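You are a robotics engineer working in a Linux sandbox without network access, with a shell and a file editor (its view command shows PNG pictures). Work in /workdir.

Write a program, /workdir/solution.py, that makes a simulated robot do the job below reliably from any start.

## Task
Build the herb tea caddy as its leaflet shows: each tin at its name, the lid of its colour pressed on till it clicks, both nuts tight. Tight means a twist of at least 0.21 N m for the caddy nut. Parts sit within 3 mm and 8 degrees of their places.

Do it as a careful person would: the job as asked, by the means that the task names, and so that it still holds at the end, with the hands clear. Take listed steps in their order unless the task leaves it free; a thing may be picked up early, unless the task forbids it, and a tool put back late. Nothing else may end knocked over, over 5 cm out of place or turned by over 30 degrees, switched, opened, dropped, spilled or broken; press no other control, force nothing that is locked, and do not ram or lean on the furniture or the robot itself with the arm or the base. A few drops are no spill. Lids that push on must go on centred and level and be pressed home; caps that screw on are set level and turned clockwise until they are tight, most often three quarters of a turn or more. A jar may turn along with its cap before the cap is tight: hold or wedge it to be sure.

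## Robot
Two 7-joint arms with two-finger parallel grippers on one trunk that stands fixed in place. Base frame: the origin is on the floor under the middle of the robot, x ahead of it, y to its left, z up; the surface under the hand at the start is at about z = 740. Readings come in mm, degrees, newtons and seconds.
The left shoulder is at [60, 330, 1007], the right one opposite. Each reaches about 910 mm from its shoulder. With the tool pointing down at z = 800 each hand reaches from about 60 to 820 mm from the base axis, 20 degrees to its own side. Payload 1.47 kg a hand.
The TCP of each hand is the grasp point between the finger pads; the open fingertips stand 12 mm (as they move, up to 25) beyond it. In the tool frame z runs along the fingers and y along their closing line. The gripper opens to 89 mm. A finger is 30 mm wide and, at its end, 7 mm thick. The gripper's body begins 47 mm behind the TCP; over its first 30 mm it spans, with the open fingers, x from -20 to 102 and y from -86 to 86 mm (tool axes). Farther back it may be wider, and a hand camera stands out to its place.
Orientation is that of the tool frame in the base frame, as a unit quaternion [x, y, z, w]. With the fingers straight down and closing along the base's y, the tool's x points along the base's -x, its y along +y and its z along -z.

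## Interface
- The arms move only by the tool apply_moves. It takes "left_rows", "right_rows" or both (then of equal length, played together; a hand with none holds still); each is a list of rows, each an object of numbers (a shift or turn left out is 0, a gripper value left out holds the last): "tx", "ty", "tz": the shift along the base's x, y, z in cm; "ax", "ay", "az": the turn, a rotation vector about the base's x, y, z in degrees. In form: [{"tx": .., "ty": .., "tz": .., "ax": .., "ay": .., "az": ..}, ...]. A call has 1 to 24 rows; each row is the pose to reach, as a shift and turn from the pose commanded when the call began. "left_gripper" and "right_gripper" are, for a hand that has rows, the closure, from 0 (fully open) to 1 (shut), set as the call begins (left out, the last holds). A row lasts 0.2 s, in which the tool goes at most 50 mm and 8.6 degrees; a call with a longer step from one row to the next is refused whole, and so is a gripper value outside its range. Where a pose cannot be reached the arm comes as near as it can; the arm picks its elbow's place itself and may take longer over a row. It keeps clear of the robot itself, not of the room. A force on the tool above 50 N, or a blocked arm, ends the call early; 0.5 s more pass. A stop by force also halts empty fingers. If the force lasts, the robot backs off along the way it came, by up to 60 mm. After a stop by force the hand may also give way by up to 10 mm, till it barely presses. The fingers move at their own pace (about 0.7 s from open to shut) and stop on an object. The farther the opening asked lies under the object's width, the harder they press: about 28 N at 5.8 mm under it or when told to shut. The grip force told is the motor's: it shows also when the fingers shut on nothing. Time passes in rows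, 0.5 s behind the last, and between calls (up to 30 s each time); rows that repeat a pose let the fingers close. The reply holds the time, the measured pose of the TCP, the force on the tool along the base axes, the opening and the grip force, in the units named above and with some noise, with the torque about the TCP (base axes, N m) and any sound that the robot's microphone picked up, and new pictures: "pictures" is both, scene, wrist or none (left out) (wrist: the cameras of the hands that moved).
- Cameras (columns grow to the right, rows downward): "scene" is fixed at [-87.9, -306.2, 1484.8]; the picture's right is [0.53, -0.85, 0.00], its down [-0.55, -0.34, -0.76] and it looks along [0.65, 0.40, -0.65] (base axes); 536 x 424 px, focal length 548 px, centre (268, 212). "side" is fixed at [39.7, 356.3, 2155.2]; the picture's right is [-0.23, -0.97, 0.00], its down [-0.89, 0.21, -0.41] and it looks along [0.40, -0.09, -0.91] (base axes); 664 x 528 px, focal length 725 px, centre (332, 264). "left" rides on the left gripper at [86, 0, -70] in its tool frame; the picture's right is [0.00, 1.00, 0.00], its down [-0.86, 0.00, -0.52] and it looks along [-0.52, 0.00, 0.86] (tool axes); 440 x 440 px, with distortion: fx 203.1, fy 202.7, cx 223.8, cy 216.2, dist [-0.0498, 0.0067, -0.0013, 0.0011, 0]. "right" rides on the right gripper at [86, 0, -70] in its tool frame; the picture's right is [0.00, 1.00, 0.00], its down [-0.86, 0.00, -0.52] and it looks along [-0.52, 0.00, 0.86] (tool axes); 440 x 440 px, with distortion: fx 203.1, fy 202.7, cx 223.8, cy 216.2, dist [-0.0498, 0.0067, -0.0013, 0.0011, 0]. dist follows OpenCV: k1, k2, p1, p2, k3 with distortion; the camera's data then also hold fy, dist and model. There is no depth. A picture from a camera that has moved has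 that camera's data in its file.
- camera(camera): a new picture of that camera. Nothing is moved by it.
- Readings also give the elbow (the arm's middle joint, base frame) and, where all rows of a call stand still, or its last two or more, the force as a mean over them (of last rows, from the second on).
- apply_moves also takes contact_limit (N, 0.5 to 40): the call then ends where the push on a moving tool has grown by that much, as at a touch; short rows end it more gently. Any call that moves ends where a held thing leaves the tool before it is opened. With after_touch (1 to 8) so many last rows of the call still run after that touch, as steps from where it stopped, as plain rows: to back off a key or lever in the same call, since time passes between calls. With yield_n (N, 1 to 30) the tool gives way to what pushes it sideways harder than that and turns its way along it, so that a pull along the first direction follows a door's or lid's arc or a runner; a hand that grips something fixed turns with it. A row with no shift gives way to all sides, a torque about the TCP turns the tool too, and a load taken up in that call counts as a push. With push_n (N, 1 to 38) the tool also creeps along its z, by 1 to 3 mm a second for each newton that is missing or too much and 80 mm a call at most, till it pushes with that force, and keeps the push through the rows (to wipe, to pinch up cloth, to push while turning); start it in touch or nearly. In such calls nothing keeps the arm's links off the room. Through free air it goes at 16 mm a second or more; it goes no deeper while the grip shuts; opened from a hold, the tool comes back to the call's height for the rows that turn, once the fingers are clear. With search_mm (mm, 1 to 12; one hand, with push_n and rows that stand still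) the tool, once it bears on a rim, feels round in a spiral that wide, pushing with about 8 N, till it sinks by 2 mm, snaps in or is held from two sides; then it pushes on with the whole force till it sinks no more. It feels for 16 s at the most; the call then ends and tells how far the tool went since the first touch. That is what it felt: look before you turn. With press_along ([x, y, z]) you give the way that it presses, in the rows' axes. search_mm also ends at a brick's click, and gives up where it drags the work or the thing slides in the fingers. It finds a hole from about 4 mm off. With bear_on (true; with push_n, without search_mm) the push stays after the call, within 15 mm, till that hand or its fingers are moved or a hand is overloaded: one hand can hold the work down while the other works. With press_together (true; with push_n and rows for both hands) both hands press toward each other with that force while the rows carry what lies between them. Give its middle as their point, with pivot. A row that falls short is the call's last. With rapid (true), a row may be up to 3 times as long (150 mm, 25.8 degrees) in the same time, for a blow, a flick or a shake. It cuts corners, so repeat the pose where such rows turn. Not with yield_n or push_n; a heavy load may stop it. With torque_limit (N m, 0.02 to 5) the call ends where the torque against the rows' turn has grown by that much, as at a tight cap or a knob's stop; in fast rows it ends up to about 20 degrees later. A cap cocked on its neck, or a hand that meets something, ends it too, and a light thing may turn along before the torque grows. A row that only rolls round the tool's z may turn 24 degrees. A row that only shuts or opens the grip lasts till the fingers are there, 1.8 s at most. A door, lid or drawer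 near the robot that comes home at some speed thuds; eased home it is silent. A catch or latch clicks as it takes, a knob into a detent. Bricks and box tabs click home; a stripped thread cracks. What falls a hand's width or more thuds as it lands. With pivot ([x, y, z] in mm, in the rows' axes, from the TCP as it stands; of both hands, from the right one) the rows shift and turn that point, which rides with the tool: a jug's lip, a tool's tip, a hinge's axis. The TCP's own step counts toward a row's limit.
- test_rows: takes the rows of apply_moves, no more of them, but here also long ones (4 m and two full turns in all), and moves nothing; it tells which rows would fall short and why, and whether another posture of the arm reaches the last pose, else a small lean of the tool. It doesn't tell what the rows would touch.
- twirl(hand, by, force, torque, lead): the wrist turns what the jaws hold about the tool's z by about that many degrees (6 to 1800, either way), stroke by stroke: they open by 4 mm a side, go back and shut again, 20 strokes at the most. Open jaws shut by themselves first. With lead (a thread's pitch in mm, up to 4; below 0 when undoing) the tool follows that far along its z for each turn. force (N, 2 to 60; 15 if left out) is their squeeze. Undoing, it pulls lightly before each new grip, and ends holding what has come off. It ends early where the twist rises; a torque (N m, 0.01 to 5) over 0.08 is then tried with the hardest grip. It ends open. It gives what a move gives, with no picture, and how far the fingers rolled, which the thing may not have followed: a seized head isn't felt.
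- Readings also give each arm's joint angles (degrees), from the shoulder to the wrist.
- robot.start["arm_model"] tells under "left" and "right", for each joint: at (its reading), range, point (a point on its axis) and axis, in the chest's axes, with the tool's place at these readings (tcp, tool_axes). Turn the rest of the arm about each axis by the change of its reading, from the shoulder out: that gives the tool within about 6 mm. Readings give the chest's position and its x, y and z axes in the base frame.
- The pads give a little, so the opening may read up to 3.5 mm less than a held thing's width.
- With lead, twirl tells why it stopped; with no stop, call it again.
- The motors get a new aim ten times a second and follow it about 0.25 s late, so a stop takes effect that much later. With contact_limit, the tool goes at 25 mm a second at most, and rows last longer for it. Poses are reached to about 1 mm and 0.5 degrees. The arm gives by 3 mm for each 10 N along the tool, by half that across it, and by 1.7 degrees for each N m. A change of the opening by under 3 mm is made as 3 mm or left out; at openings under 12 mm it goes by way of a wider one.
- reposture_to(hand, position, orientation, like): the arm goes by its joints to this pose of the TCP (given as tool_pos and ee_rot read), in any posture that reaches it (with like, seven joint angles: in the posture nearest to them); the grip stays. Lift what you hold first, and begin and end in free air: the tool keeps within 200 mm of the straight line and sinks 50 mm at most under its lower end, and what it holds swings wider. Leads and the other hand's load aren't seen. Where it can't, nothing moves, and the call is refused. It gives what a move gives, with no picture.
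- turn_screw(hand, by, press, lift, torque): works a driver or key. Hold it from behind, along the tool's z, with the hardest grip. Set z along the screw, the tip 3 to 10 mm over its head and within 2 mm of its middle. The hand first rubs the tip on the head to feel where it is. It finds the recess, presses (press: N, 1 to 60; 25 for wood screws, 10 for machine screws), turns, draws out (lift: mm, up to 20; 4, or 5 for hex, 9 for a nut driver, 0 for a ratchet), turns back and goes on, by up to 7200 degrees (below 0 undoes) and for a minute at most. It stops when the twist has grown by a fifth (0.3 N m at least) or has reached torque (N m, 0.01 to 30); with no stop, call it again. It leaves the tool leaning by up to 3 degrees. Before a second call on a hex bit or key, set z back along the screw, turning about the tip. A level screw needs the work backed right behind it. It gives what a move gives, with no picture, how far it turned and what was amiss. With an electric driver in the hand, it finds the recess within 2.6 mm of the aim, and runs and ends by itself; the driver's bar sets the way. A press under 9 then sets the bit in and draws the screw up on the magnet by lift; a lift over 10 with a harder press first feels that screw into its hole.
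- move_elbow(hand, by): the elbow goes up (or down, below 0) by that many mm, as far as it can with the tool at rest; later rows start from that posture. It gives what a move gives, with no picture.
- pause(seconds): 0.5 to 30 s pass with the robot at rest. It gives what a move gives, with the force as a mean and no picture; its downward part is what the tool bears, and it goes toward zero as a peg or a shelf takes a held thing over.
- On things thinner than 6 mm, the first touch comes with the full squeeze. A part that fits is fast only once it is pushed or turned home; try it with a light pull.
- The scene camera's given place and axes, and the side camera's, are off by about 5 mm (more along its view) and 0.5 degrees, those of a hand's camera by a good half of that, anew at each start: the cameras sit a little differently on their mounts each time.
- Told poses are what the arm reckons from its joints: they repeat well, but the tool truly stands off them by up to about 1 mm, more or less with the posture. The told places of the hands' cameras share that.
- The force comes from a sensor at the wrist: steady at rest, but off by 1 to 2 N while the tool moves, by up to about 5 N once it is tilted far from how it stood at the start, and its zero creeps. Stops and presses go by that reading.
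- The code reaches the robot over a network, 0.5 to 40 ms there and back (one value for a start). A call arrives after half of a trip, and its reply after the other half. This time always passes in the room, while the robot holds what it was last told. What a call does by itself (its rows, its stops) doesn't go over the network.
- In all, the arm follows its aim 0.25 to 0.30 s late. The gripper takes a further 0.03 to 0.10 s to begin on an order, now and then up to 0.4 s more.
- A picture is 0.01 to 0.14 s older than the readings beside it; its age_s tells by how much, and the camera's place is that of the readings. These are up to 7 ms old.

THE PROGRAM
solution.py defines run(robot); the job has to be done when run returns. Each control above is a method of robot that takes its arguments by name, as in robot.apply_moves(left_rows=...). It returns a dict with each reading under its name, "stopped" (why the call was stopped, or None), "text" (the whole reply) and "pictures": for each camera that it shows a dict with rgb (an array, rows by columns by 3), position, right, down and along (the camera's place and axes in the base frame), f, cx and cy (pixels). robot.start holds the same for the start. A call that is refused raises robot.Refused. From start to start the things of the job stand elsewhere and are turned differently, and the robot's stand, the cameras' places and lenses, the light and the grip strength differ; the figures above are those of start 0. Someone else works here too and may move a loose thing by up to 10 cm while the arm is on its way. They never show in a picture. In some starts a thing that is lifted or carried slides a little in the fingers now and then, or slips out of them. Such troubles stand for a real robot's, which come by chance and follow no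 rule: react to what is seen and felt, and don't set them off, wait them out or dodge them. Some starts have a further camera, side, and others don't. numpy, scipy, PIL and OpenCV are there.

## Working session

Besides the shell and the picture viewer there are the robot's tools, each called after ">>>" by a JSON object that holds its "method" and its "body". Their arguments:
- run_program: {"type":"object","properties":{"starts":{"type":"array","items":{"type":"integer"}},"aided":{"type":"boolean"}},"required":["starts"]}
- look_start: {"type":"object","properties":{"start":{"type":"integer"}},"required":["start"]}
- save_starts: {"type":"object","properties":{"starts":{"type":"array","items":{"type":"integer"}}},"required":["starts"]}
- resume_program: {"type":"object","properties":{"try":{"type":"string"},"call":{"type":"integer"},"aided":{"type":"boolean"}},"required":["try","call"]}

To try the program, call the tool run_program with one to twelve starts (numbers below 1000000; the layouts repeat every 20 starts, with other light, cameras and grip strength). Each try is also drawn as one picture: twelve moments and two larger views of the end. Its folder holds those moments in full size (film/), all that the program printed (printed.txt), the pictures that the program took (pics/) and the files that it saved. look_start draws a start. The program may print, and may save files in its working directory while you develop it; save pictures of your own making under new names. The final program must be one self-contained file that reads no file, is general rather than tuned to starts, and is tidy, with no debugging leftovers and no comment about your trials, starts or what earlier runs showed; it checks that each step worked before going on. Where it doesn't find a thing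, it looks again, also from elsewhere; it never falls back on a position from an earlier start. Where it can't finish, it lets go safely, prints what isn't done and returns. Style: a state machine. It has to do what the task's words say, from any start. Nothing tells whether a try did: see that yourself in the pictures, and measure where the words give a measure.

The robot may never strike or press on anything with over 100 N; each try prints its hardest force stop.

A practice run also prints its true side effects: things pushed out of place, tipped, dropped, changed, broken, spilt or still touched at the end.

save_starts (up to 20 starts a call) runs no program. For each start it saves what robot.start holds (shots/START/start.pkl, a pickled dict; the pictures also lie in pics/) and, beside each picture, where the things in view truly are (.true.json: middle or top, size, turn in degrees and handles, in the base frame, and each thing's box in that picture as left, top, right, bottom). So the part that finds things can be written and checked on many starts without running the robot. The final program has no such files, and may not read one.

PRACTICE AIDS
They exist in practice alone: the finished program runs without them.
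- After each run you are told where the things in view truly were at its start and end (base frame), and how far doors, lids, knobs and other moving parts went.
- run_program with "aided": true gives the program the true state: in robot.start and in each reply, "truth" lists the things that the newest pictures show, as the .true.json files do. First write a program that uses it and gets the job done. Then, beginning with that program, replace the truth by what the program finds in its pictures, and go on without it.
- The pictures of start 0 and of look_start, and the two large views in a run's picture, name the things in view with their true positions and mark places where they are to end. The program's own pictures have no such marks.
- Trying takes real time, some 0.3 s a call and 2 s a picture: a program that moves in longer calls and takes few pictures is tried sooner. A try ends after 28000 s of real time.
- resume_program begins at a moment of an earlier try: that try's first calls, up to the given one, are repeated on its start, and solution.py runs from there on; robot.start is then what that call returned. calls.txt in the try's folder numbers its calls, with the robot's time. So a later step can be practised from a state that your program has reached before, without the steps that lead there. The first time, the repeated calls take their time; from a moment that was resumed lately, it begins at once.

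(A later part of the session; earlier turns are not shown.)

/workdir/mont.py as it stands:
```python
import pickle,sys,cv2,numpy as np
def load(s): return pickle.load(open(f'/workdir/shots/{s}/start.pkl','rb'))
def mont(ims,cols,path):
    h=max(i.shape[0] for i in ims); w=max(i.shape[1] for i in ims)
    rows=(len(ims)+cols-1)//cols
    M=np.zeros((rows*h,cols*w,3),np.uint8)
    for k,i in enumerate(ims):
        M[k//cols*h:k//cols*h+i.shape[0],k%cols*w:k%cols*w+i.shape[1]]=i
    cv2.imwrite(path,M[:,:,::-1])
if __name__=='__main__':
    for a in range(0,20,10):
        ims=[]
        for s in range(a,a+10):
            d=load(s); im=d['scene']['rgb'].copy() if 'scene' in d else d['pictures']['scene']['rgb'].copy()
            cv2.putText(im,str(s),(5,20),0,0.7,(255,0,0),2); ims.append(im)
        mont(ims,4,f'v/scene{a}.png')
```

>>> {"method": "run_program", "body": {"starts": [0], "aided": true}}

```text
start 0: the program ran to its end; ended at 41 s after 39 calls; force stops 0; side effects: none; picture: runs/002_start0/film.png
truly, at the start (base frame, mm): herb caddy box middle [554.0, 237.0, 774.0], turned 18.0 degrees; long divider middle [547.0, 523.0, 767.0], turned -89.0 degrees; cross divider middle [626.0, 596.0, 767.0], turned -89.0 degrees; cross divider middle [628.0, 452.0, 767.0], turned -89.0 degrees; chamomile tin middle [705.0, -182.0, 779.0], turned -90.0 degrees; mint tin middle [769.0, -91.0, 774.0], turned 3.0 degrees; horchata tin middle [695.0, -31.0, 779.0], turned 87.0 degrees; aniseed tin middle [620.0, -254.0, 770.0], turned -97.0 degrees; guayusa tin middle [623.0, -100.0, 779.0], turned -90.0 degrees; verbena tin middle [608.0, 13.0, 779.0], turned 14.0 degrees; caddy handle middle [751.0, 571.0, 786.0], turned -114.0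 degrees; yellow tin lid middle [471.0, -243.0, 753.0], turned -107.0 degrees; green tin lid middle [465.0, -100.0, 756.0], turned -90.0 degrees; pink tin lid middle [465.0, -18.0, 756.0], turned -90.0 degrees; blue tin lid middle [543.0, -182.0, 756.0], turned -90.0 degrees; purple tin lid middle [543.0, -100.0, 756.0], turned -90.0 degrees
truly, at the end (base frame, mm): herb caddy box middle [554.0, 237.0, 774.0], turned 18.0 degrees; long divider middle [547.0, 523.0, 767.0], turned -89.0 degrees; cross divider middle [626.0, 596.0, 767.0], turned -89.0 degrees; cross divider middle [628.0, 452.0, 767.0], turned -89.0 degrees; chamomile tin middle [705.0, -182.0, 779.0], turned -90.0 degrees; mint tin middle [769.0, -91.0, 774.0], turned 3.0 degrees; horchata tin middle [695.0, -31.0, 779.0], turned 87.0 degrees; aniseed tin middle [620.0, -254.0, 770.0], turned -97.0 degrees; guayusa tin middle [623.0, -100.0, 779.0], turned -90.0 degrees; verbena tin middle [608.0, 13.0, 779.0], turned 14.0 degrees; caddy handle middle [751.0, 571.0, 786.0], turned -114.0 degrees; yellow tin lid middle [471.0, -243.0, 753.0], turned -107.0 degrees; green tin lid middle [465.0, -100.0, 756.0], turned -90.0 degrees; pink tin lid middle [465.0, -18.0, 756.0], turned -90.0 degrees; blue tin lid middle [543.0, -182.0, 756.0], turned -90.0 degrees; purple tin lid middle [543.0, -100.0, 756.0], turned -90.0 degrees
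0, -88.6] 
go left [565. 200. 850.] err [-0.1  0.   0.3] [ 0.  -0.2  0.1] F [-0.1, 0.2, -0.2] gap 88.8 0.0 q [69.6, 33.8, -62.1, 112.6, 36.4, 55.7, -82.2] 
go left [565. 400. 900.] err [0.1 0.7 0.7] [0.  0.  0.1] F [-0.1, 0.2, 0.0] gap 88.8 0.0 q [46.7, 21.5, -59.9, 113.1, 22.0, 57.7, -149.6] 
go left [540. 523. 830.] err [0.  0.3 0.1] [-0.3 -0.1 -0.2] F [0.0, 0.3, -0.1] gap 88.8 0.1 q [-76.7, 35.8, 61.0, 114.0, -38.9, 53.8, -175.8] 
go left [470. 523. 800.] err [-0.1 -0.4  0.2] [-0.1 -0.1 -0.1] F [-0.1, 0.1, 0.0] gap 88.8 0.0 q [-90.5, 31.3, 66.4, 129.4, -41.9, 45.3, -175.4] 
go left [470. 523. 850.] err [0.3 0.2 0.3] [-0.1  0.  -0.1] F [-0.1, 0.1, -0.1] gap 88.8 0.0 q [-101.2, 33.1, 80.7, 127.4, -41.3, 54.6, -175.4] 
go left [630. 452. 830.] err [0.7 0.2 0.2] [-0.1  0.  -0.1] F [0.0, 0.1, -0.1] gap 88.8 0.1 q [-59.1, 50.1, 61.8, 95.8, -48.3, 64.8, -163.6] 
go left [630. 500. 900.] err [0.  0.  0.6] [-0.1  0.  -0.1] F [0.0, 0.2, 0.0] gap 88.8 0.1 q [-62.6, 46.3, 64.8, 88.8, -43.0, 72.9, -171.7] 
go left [720. 571. 880.] err [-50.6 -39.4  10.9] [ 0.   0.1 11.4] F [0.1, -0.1, 0.4] gap 88.8 0.0 q [-58.2, 84.3, 103.9, 70.7, -89.1, 105.0, -175.3] 
go left [560. 523. 900.] err [-50.8 -39.9  11.2] [ 0.1  0.  11.1] F [0.1, -0.1, -0.2] gap 88.8 0.1 q [-85.6, 89.0, 111.8, 114.3, -79.8, 109.4, -138.2] 
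go left [560. 523. 830.] err [-50.4 -39.9  11.9] [ 0.2 -0.  11.4] F [-0.1, 0.0, 0.0] gap 88.8 0.0 q [-89.1, 90.3, 102.3, 118.8, -84.4, 101.0, -48.5] 
go left [560. 523. 950.] err [-50.5 -40.   11.3] [ 0.1 -0.1 11.4] F [0.0, -0.2, 0.1] gap 88.8 0.1 q [-83.0, 85.7, 117.1, 109.7, -76.1, 113.6, -138.1] 
go right [ 480. -100.  830.] err [-0.1 -0.4 -0.2] [0.  0.  0.1] F [-0.1, -0.2, 0.0] gap 88.8 0.0 q [81.8, 22.3, -55.1, 124.3, 25.8, 45.6, -169.9] 
go right [ 480. -100.  900.] err [ 0.2 -0.6  0.4] [0.1 0.  0.2] F [-0.2, 0.0, 0.1] gap 88.8 0.1 q [89.4, 13.0, -63.5, 120.9, 14.5, 54.1, -162.3] 
go right [ 640. -100.  870.] err [-0.2  0.1 -0.5] [0.1 0.  0.1] F [0.3, 0.1, 0.1] gap 88.8 0.0 q [50.7, 42.1, -40.5, 83.1, 28.7, 65.3, -174.7] 
go right [ 640. -200.  870.] err [0.  0.4 0.6] [-0.1  0.   0. ] F [-0.1, -0.2, 0.4] gap 88.8 0.0 q [30.4, 30.9, -21.7, 93.4, 12.8, 58.2, -175.3] 
go right [ 500. -200.  950.] err [ 0.1 -0.2  0.1] [-0.1 -0.1  0.1] F [-0.3, -0.4, -0.4] gap 88.8 0.0 q [38.2, -1.1, -21.6, 121.0, -0.6, 60.0, -163.1] 
go left [700. 240. 950.] err [-50.  -40.   11.6] [-4.7  0.2 10.4] F [0.1, -0.3, -0.1] gap 88.8 0.0 q [-49.2, 81.0, 107.6, 107.1, -97.4, 91.2, -110.4]
```

```bash
cd /workdir; ls -R runs/002_start0 | head -60; head -c 1500 runs/002_start0/printed.txt; head -5 runs/002_start0/calls.txt; cat > sh.py <<'E'
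import pickle,sys,cv2,numpy as np
from mont import mont
def show(run,idx,out='v/a.png',sc=2,cols=2,crop=None):
    S=pickle.load(open(f'/workdir/runs/{run}/shots.pkl','rb'))
    ims=[]
    for i in idx:
        im=S[i]['rgb']
        if crop: im=im[crop[1]:crop[3],crop[0]:crop[2]]
        ims.append(cv2.resize(im,None,fx=sc,fy=sc,interpolation=cv2.INTER_CUBIC))
    mont(ims,cols,out)
if __name__=='__main__':
    show(sys.argv[1],[int(a) for a in sys.argv[2].split(',')],sys.argv[3] if len(sys.argv)>3 else 'v/a.png')
E
python3 sh.py 002_start0 0,1,3,5
```

```text
runs/002_start0:
calls.txt
film
film.png
pics
printed.txt
shots.pkl
solution.py

runs/002_start0/film:
00_0s.png
01_6s.png
02_6s.png
03_13s.png
04_19s.png
05_19s.png
06_27s.png
07_27s.png
08_32s.png
09_38s.png
10_38s.png
11_41s.png

runs/002_start0/pics:
000_left.json
000_left.png
000_right.json
000_right.png
000_scene.json
000_scene.png
000_side.json
000_side.png
002_left.json
002_left.png
004_left.json
004_left.png
006_left.json
006_left.png
008_left.json
008_left.png
011_left.json
011_left.png
013_left.json
013_left.png
015_left.json
015_left.png
019_left.json
019_left.png
021_left.json
021_left.png
025_left.json
025_left.png
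028_left.json
028_left.png
032_left.json
032_left.png
036_right.json
036_right.png
039_right.json
039_right.png
dict_keys(['stopped', 'text', 'clock', 'left_tool_pos', 'left_ee_rot', 'left_force', 'left_wrist_torque', 'left_finger_gap', 'left_finger_force', 'left_joint angles', 'left_elbow', 'right_tool_pos', 'right_ee_rot', 'right_force', 'right_wrist_torque', 'right_finger_gap', 'right_finger_force', 'right_joint angles', 'right_elbow', 'chest position', 'chest axes', 'truth', 'pictures', 'arm_model'])
go left [560. 237. 900.] err [0.2 0.3 0.1] [-0.2 -0.1 -0.3] F [0.0, 0.2, -0.2] gap 88.8 0.1 q [67.9, 23.0, -63.3, 113.5, 24.5, 58.0, -169.3] 
clock: 1.7
left_tool_pos: [560.2, 237.3, 900.1]
left_ee_rot: [-0.154, 0.988, -0.002, 0.001]
left_force: [0.0, 0.2, -0.2]
left_wrist_torque: [-0.03, 0.01, 0.01]
left_finger_gap: 88.8
left_finger_force: 0.1
left_joint angles: [67.9, 23.0, -63.3, 113.5, 24.5, 58.0, -169.3]
left_elbow: [155.0, 220.9, 1267.9]
right_tool_pos: [424.1, -183.5, 1057.2]
right_ee_rot: [0.001, 1.0, 0.002, -0.001]
right_force: [-0.3, 0.2, -0.2]
right_wrist_torque: [-0.03, -0.04, 0.0]
right_finger_gap: 88.8
right_finger_force: 0.0
right_joint angles: [82.7, -28.3, -48.5, 118.5, -20.8, 81.7, -138.9]
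right_elbow: [85.0, -442.2, 1281.9]
left joints allow a turn about the tool's z of: [10.0, -360.0]
chest position: [-0.1, 0.1, 1007.1]
chest axes: [[1.0, 0.0, 0.0], [0.0, 1.0, 0.0], [0.0, 0.0, 1.0]]
go left [590. 250. 850.] err [-0.4  0.4 -0.6] [-0.   0.1  0.1] F [0.1, 0.3, 0.0] gap 88.8 0.2 q [51.6, 29.1, -48.3, 109.6, 27.0, 53.4, -171.7] 
go left [560. 237. 850.] err [ 0.2 -0.4 -01 1.7 s apply_moves
2 1.7 s camera
3 2.8 s apply_moves
4 2.9 s camera
5 3.8 s apply_moves
```

View /workdir/v/a.png

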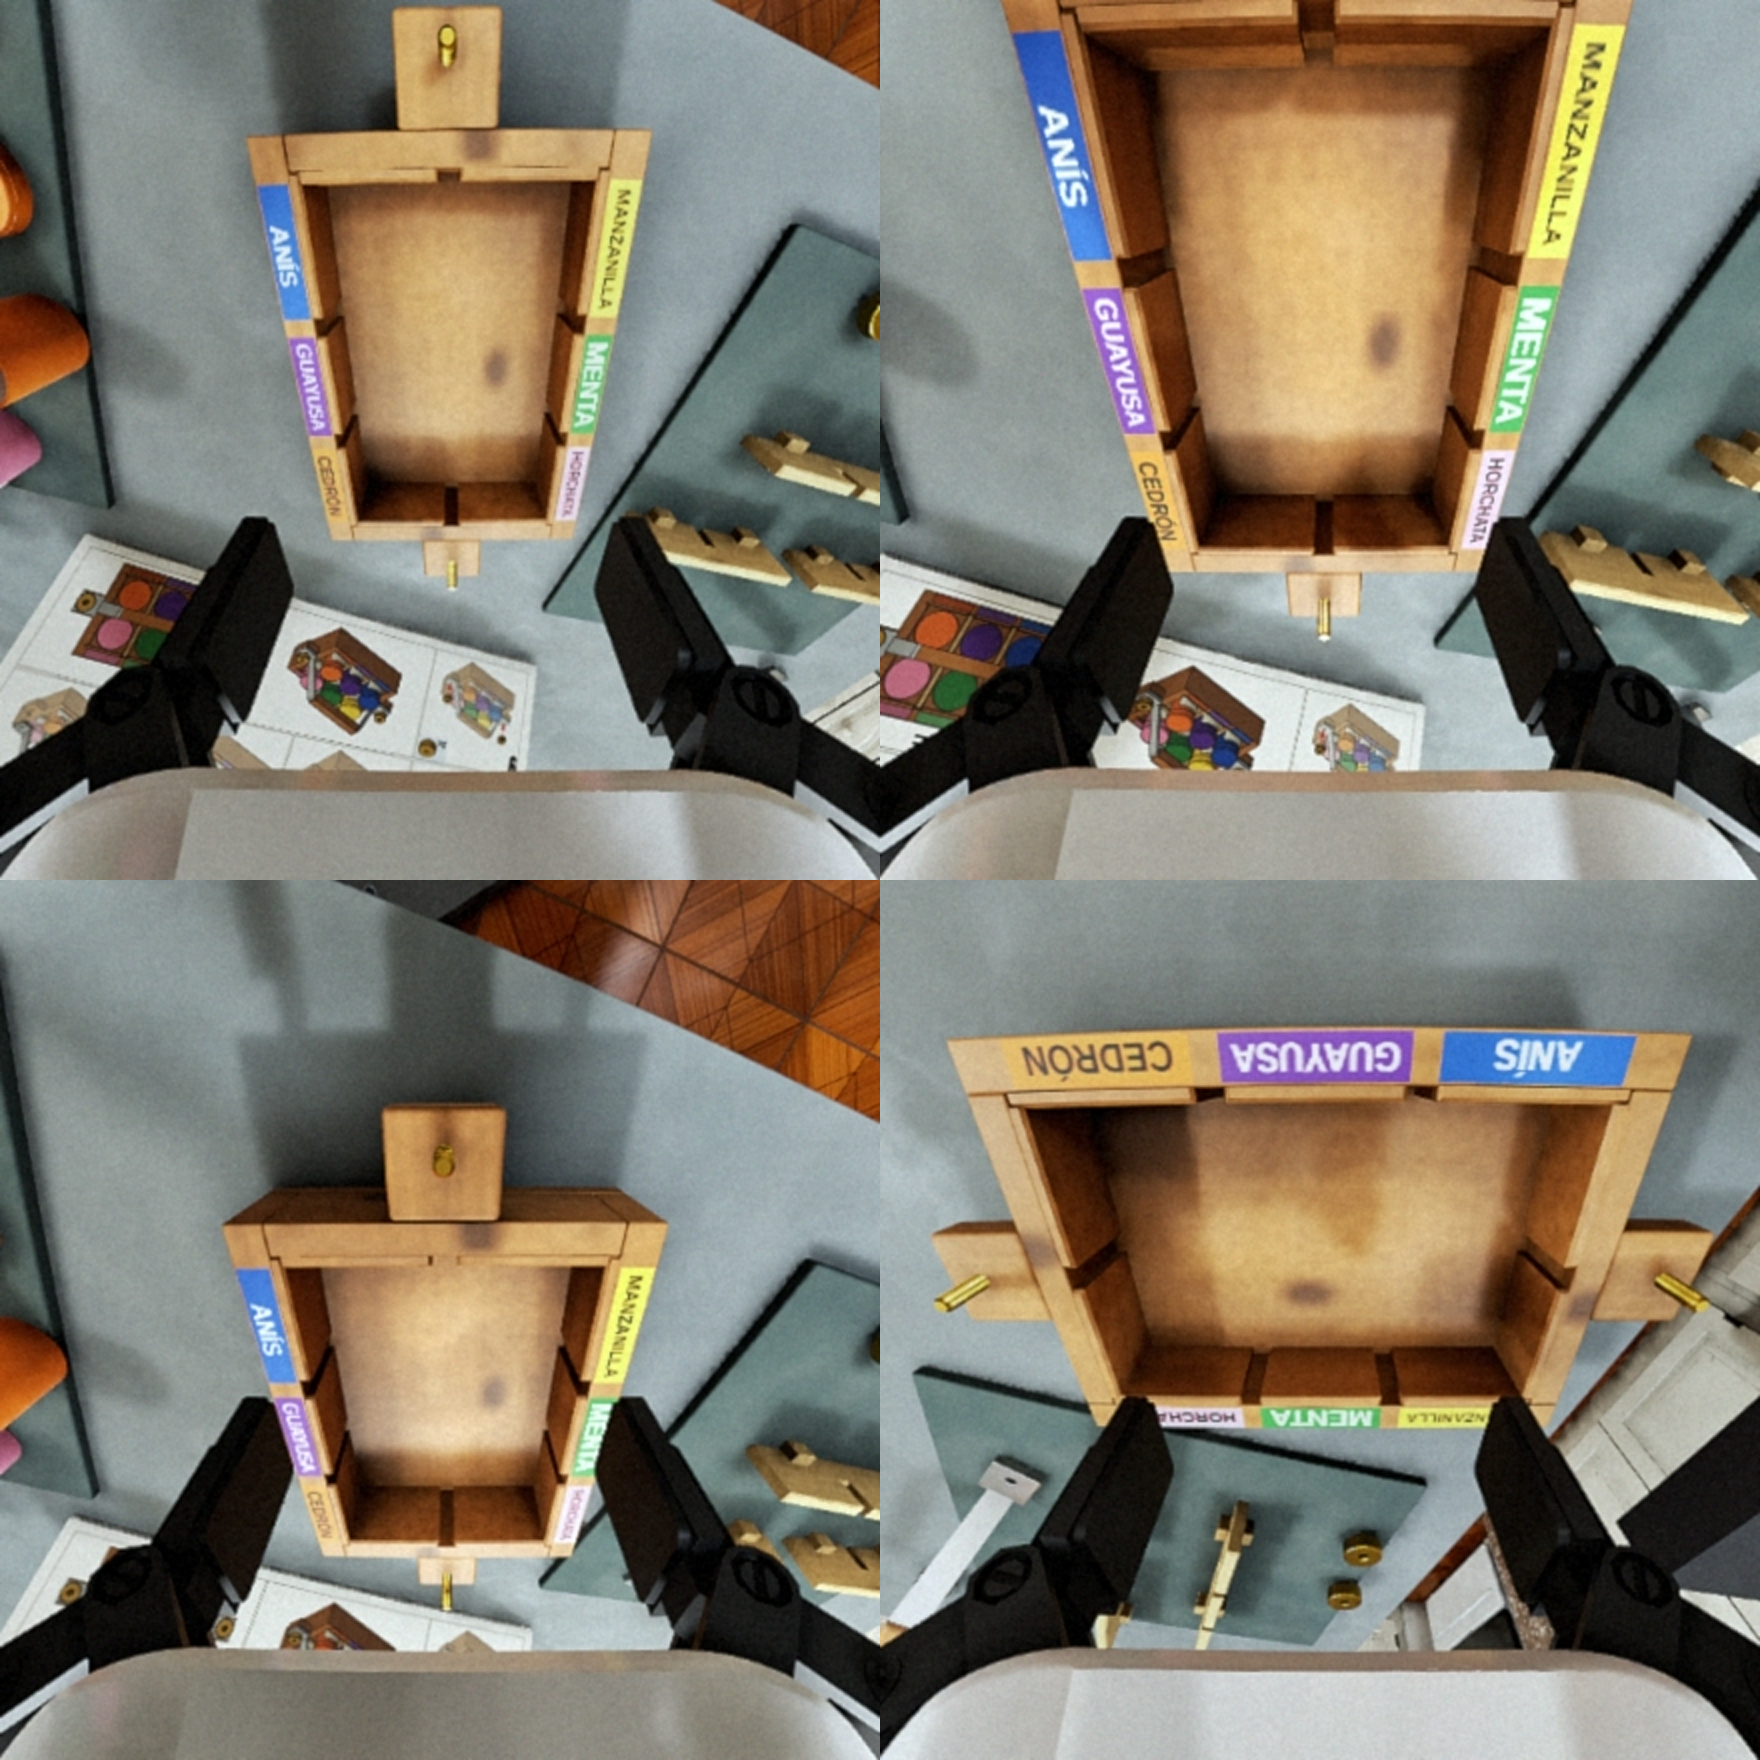

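```bash
cd /workdir; python3 sh.py 002_start0 7,8,9,11 v/a.png;  python3 sh.py 002_start0 10,12,13,14 v/b.png
```

```text
(no output)
```

View /workdir/v/a.png

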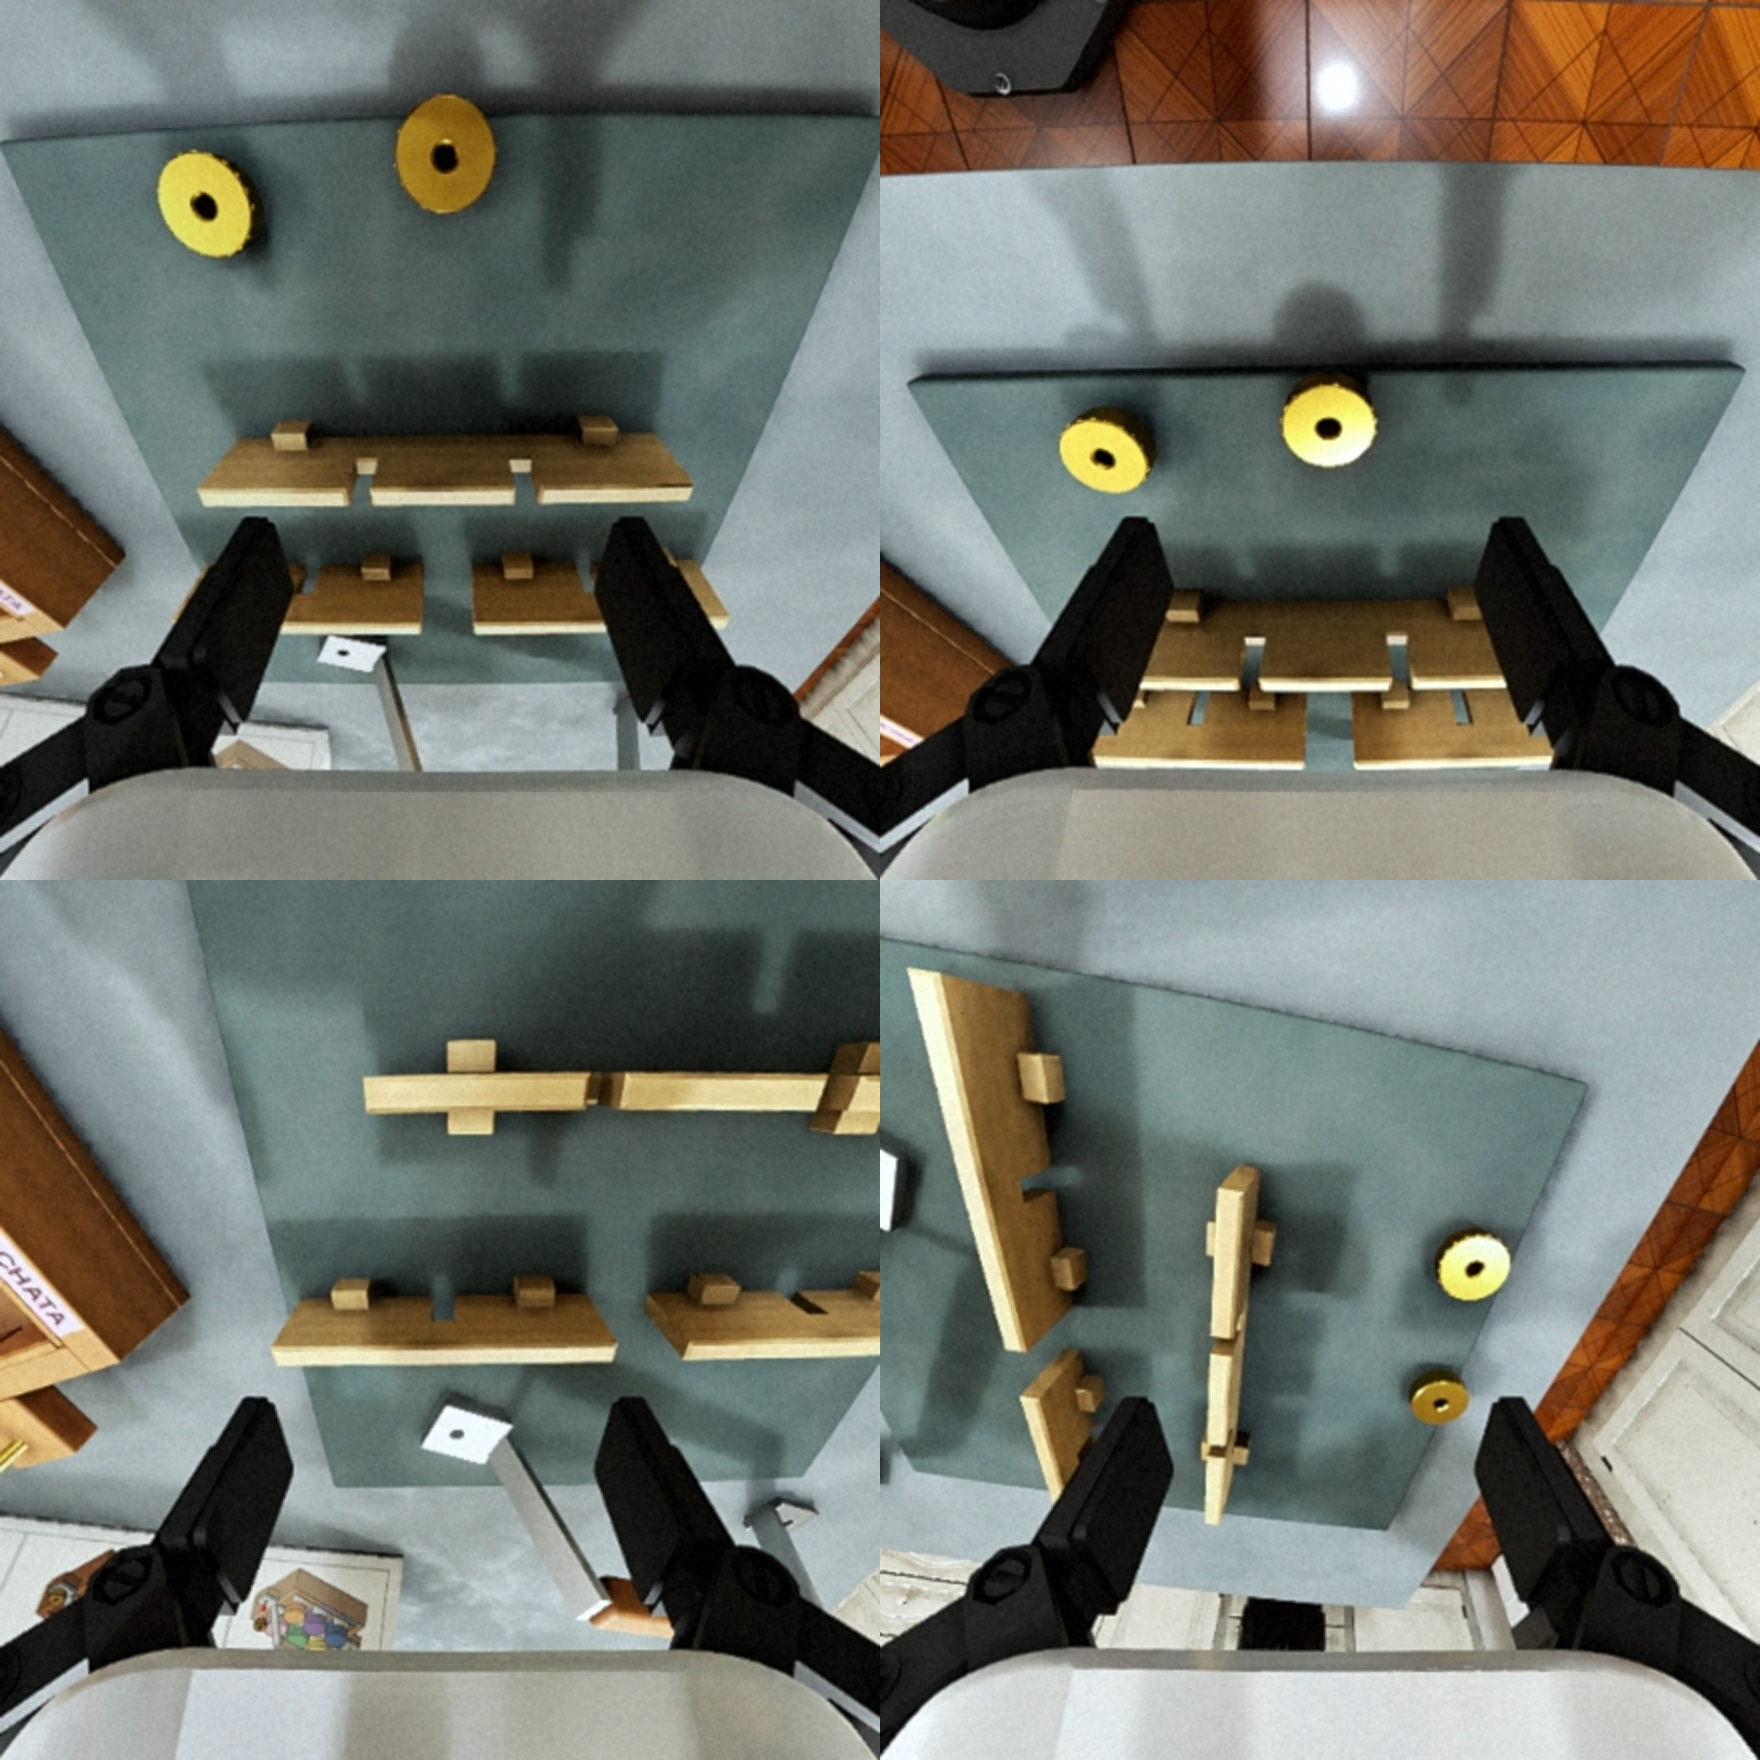

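View /workdir/v/b.png

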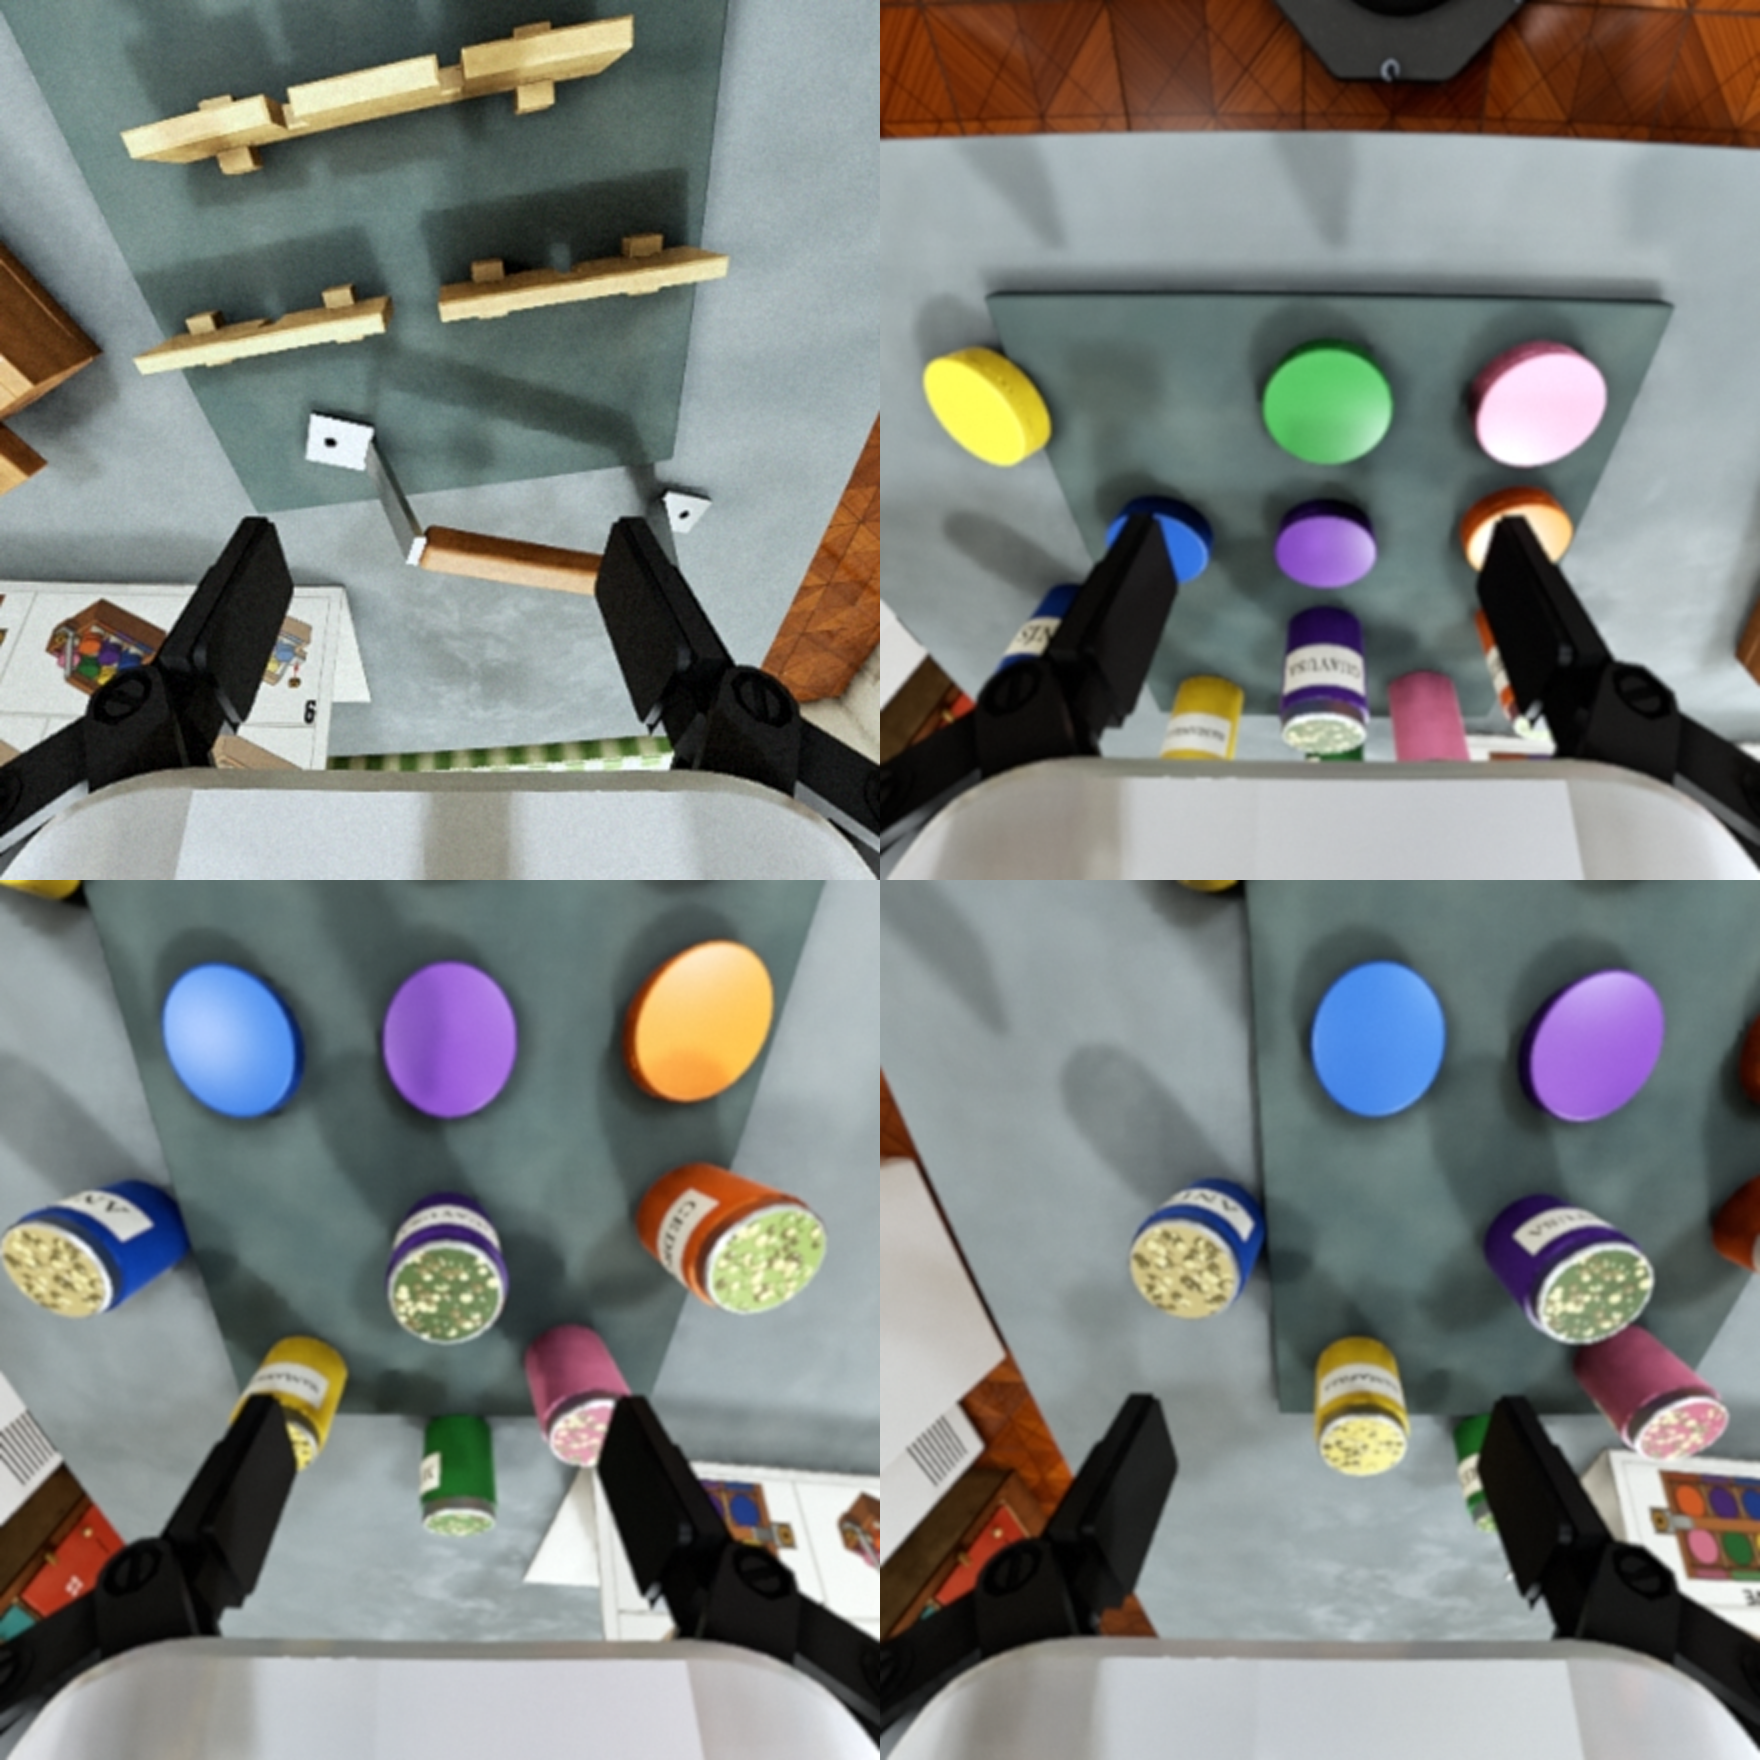

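```bash
cd /workdir; cat > geo.py <<'E'
import pickle,cv2,numpy as np
from scipy.spatial.transform import Rotation as Rot
from mont import mont
def Rz(a): return Rot.from_euler('z',a,degrees=True).as_matrix()
def shots(run): return pickle.load(open(f'/workdir/runs/{run}/shots.pkl','rb'))
def campose(p,cal=None):
    R=np.array([p['right'],p['down'],p['along']],float).T
    u,_,vt=np.linalg.svd(R); R=u@vt; t=np.array(p['position'],float)
    if cal is not None:
        t=t+R@cal[:3]; R=R@Rot.from_rotvec(cal[3:6],degrees=True).as_matrix()
    return t,R
def proj(p,P,cal=None):
    t,R=campose(p,cal); Q=(np.asarray(P,float)-t)@R
    x=Q[...,0]/Q[...,2]; y=Q[...,1]/Q[...,2]
    if 'dist' in p:
        k1,k2,p1,p2,k3=p['dist']; r=x*x+y*y; k=1+r*(k1+r*(k2+r*k3))
        x,y=x*k+2*p1*x*y+p2*(r+2*x*x),y*k+p1*(r+2*y*y)+2*p2*x*y
    return np.stack([p['f']*x+p['cx'],p.get('fy',p['f'])*y+p['cy']],-1)
def rect(p,o,eu,ev,ur,vr,s,cal=None):
    u,v=np.meshgrid(np.arange(ur[0],ur[1],1/s),np.arange(vr[1],vr[0],-1/s))
    P=np.array(o)+u[...,None]*np.array(eu)+v[...,None]*np.array(ev)
    m=proj(p,P,cal).astype(np.float32)
    return cv2.remap(p['rgb'],m[...,0],m[...,1],cv2.INTER_CUBIC)
E
cat > dev/m1.py <<'E'
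import sys; sys.path.insert(0,'/workdir')
from geo import *
from scipy.optimize import least_squares
S=shots('002_start0')[:7]
for p in S: print(np.round((p['position']-p['tool'][0])@p['tool'][1],2), np.round(p['along']@p['tool'][1],4))
R=Rz(18); ims=[]
for z in (785,):
  for i in (0,3,5,6):
    im=rect(S[i],[554,237,z],R[:,0],R[:,1],(-140,140),(-80,80),3.5)
    for u in range(-140,140,10):
        for v in range(-80,80,10): cv2.circle(im,(int((u+140)*3.5),int((80-v)*3.5)),1,(255,0,0) if u%50 or v%50 else (0,255,255),-1)
    ims.append(im)
mont(ims,2,'v/a.png')
E
python3 dev/m1.py
```

```text
[ 86.92   0.73 -70.22] [-5.171e-01  4.000e-04  8.559e-01]
[ 86.88   0.43 -70.13] [-5.171e-01  3.000e-04  8.560e-01]
[ 87.03   0.74 -70.  ] [-5.186e-01  8.000e-04  8.550e-01]
[ 87.16   1.   -69.8 ] [-5.183e-01  7.000e-04  8.552e-01]
[ 87.09   0.78 -70.16] [-0.5183 -0.0009  0.8552]
[ 85.69   0.7  -70.23] [-5.176e-01  1.000e-04  8.556e-01]
[ 85.55   0.88 -69.96] [-0.5175 -0.002   0.8557]
```

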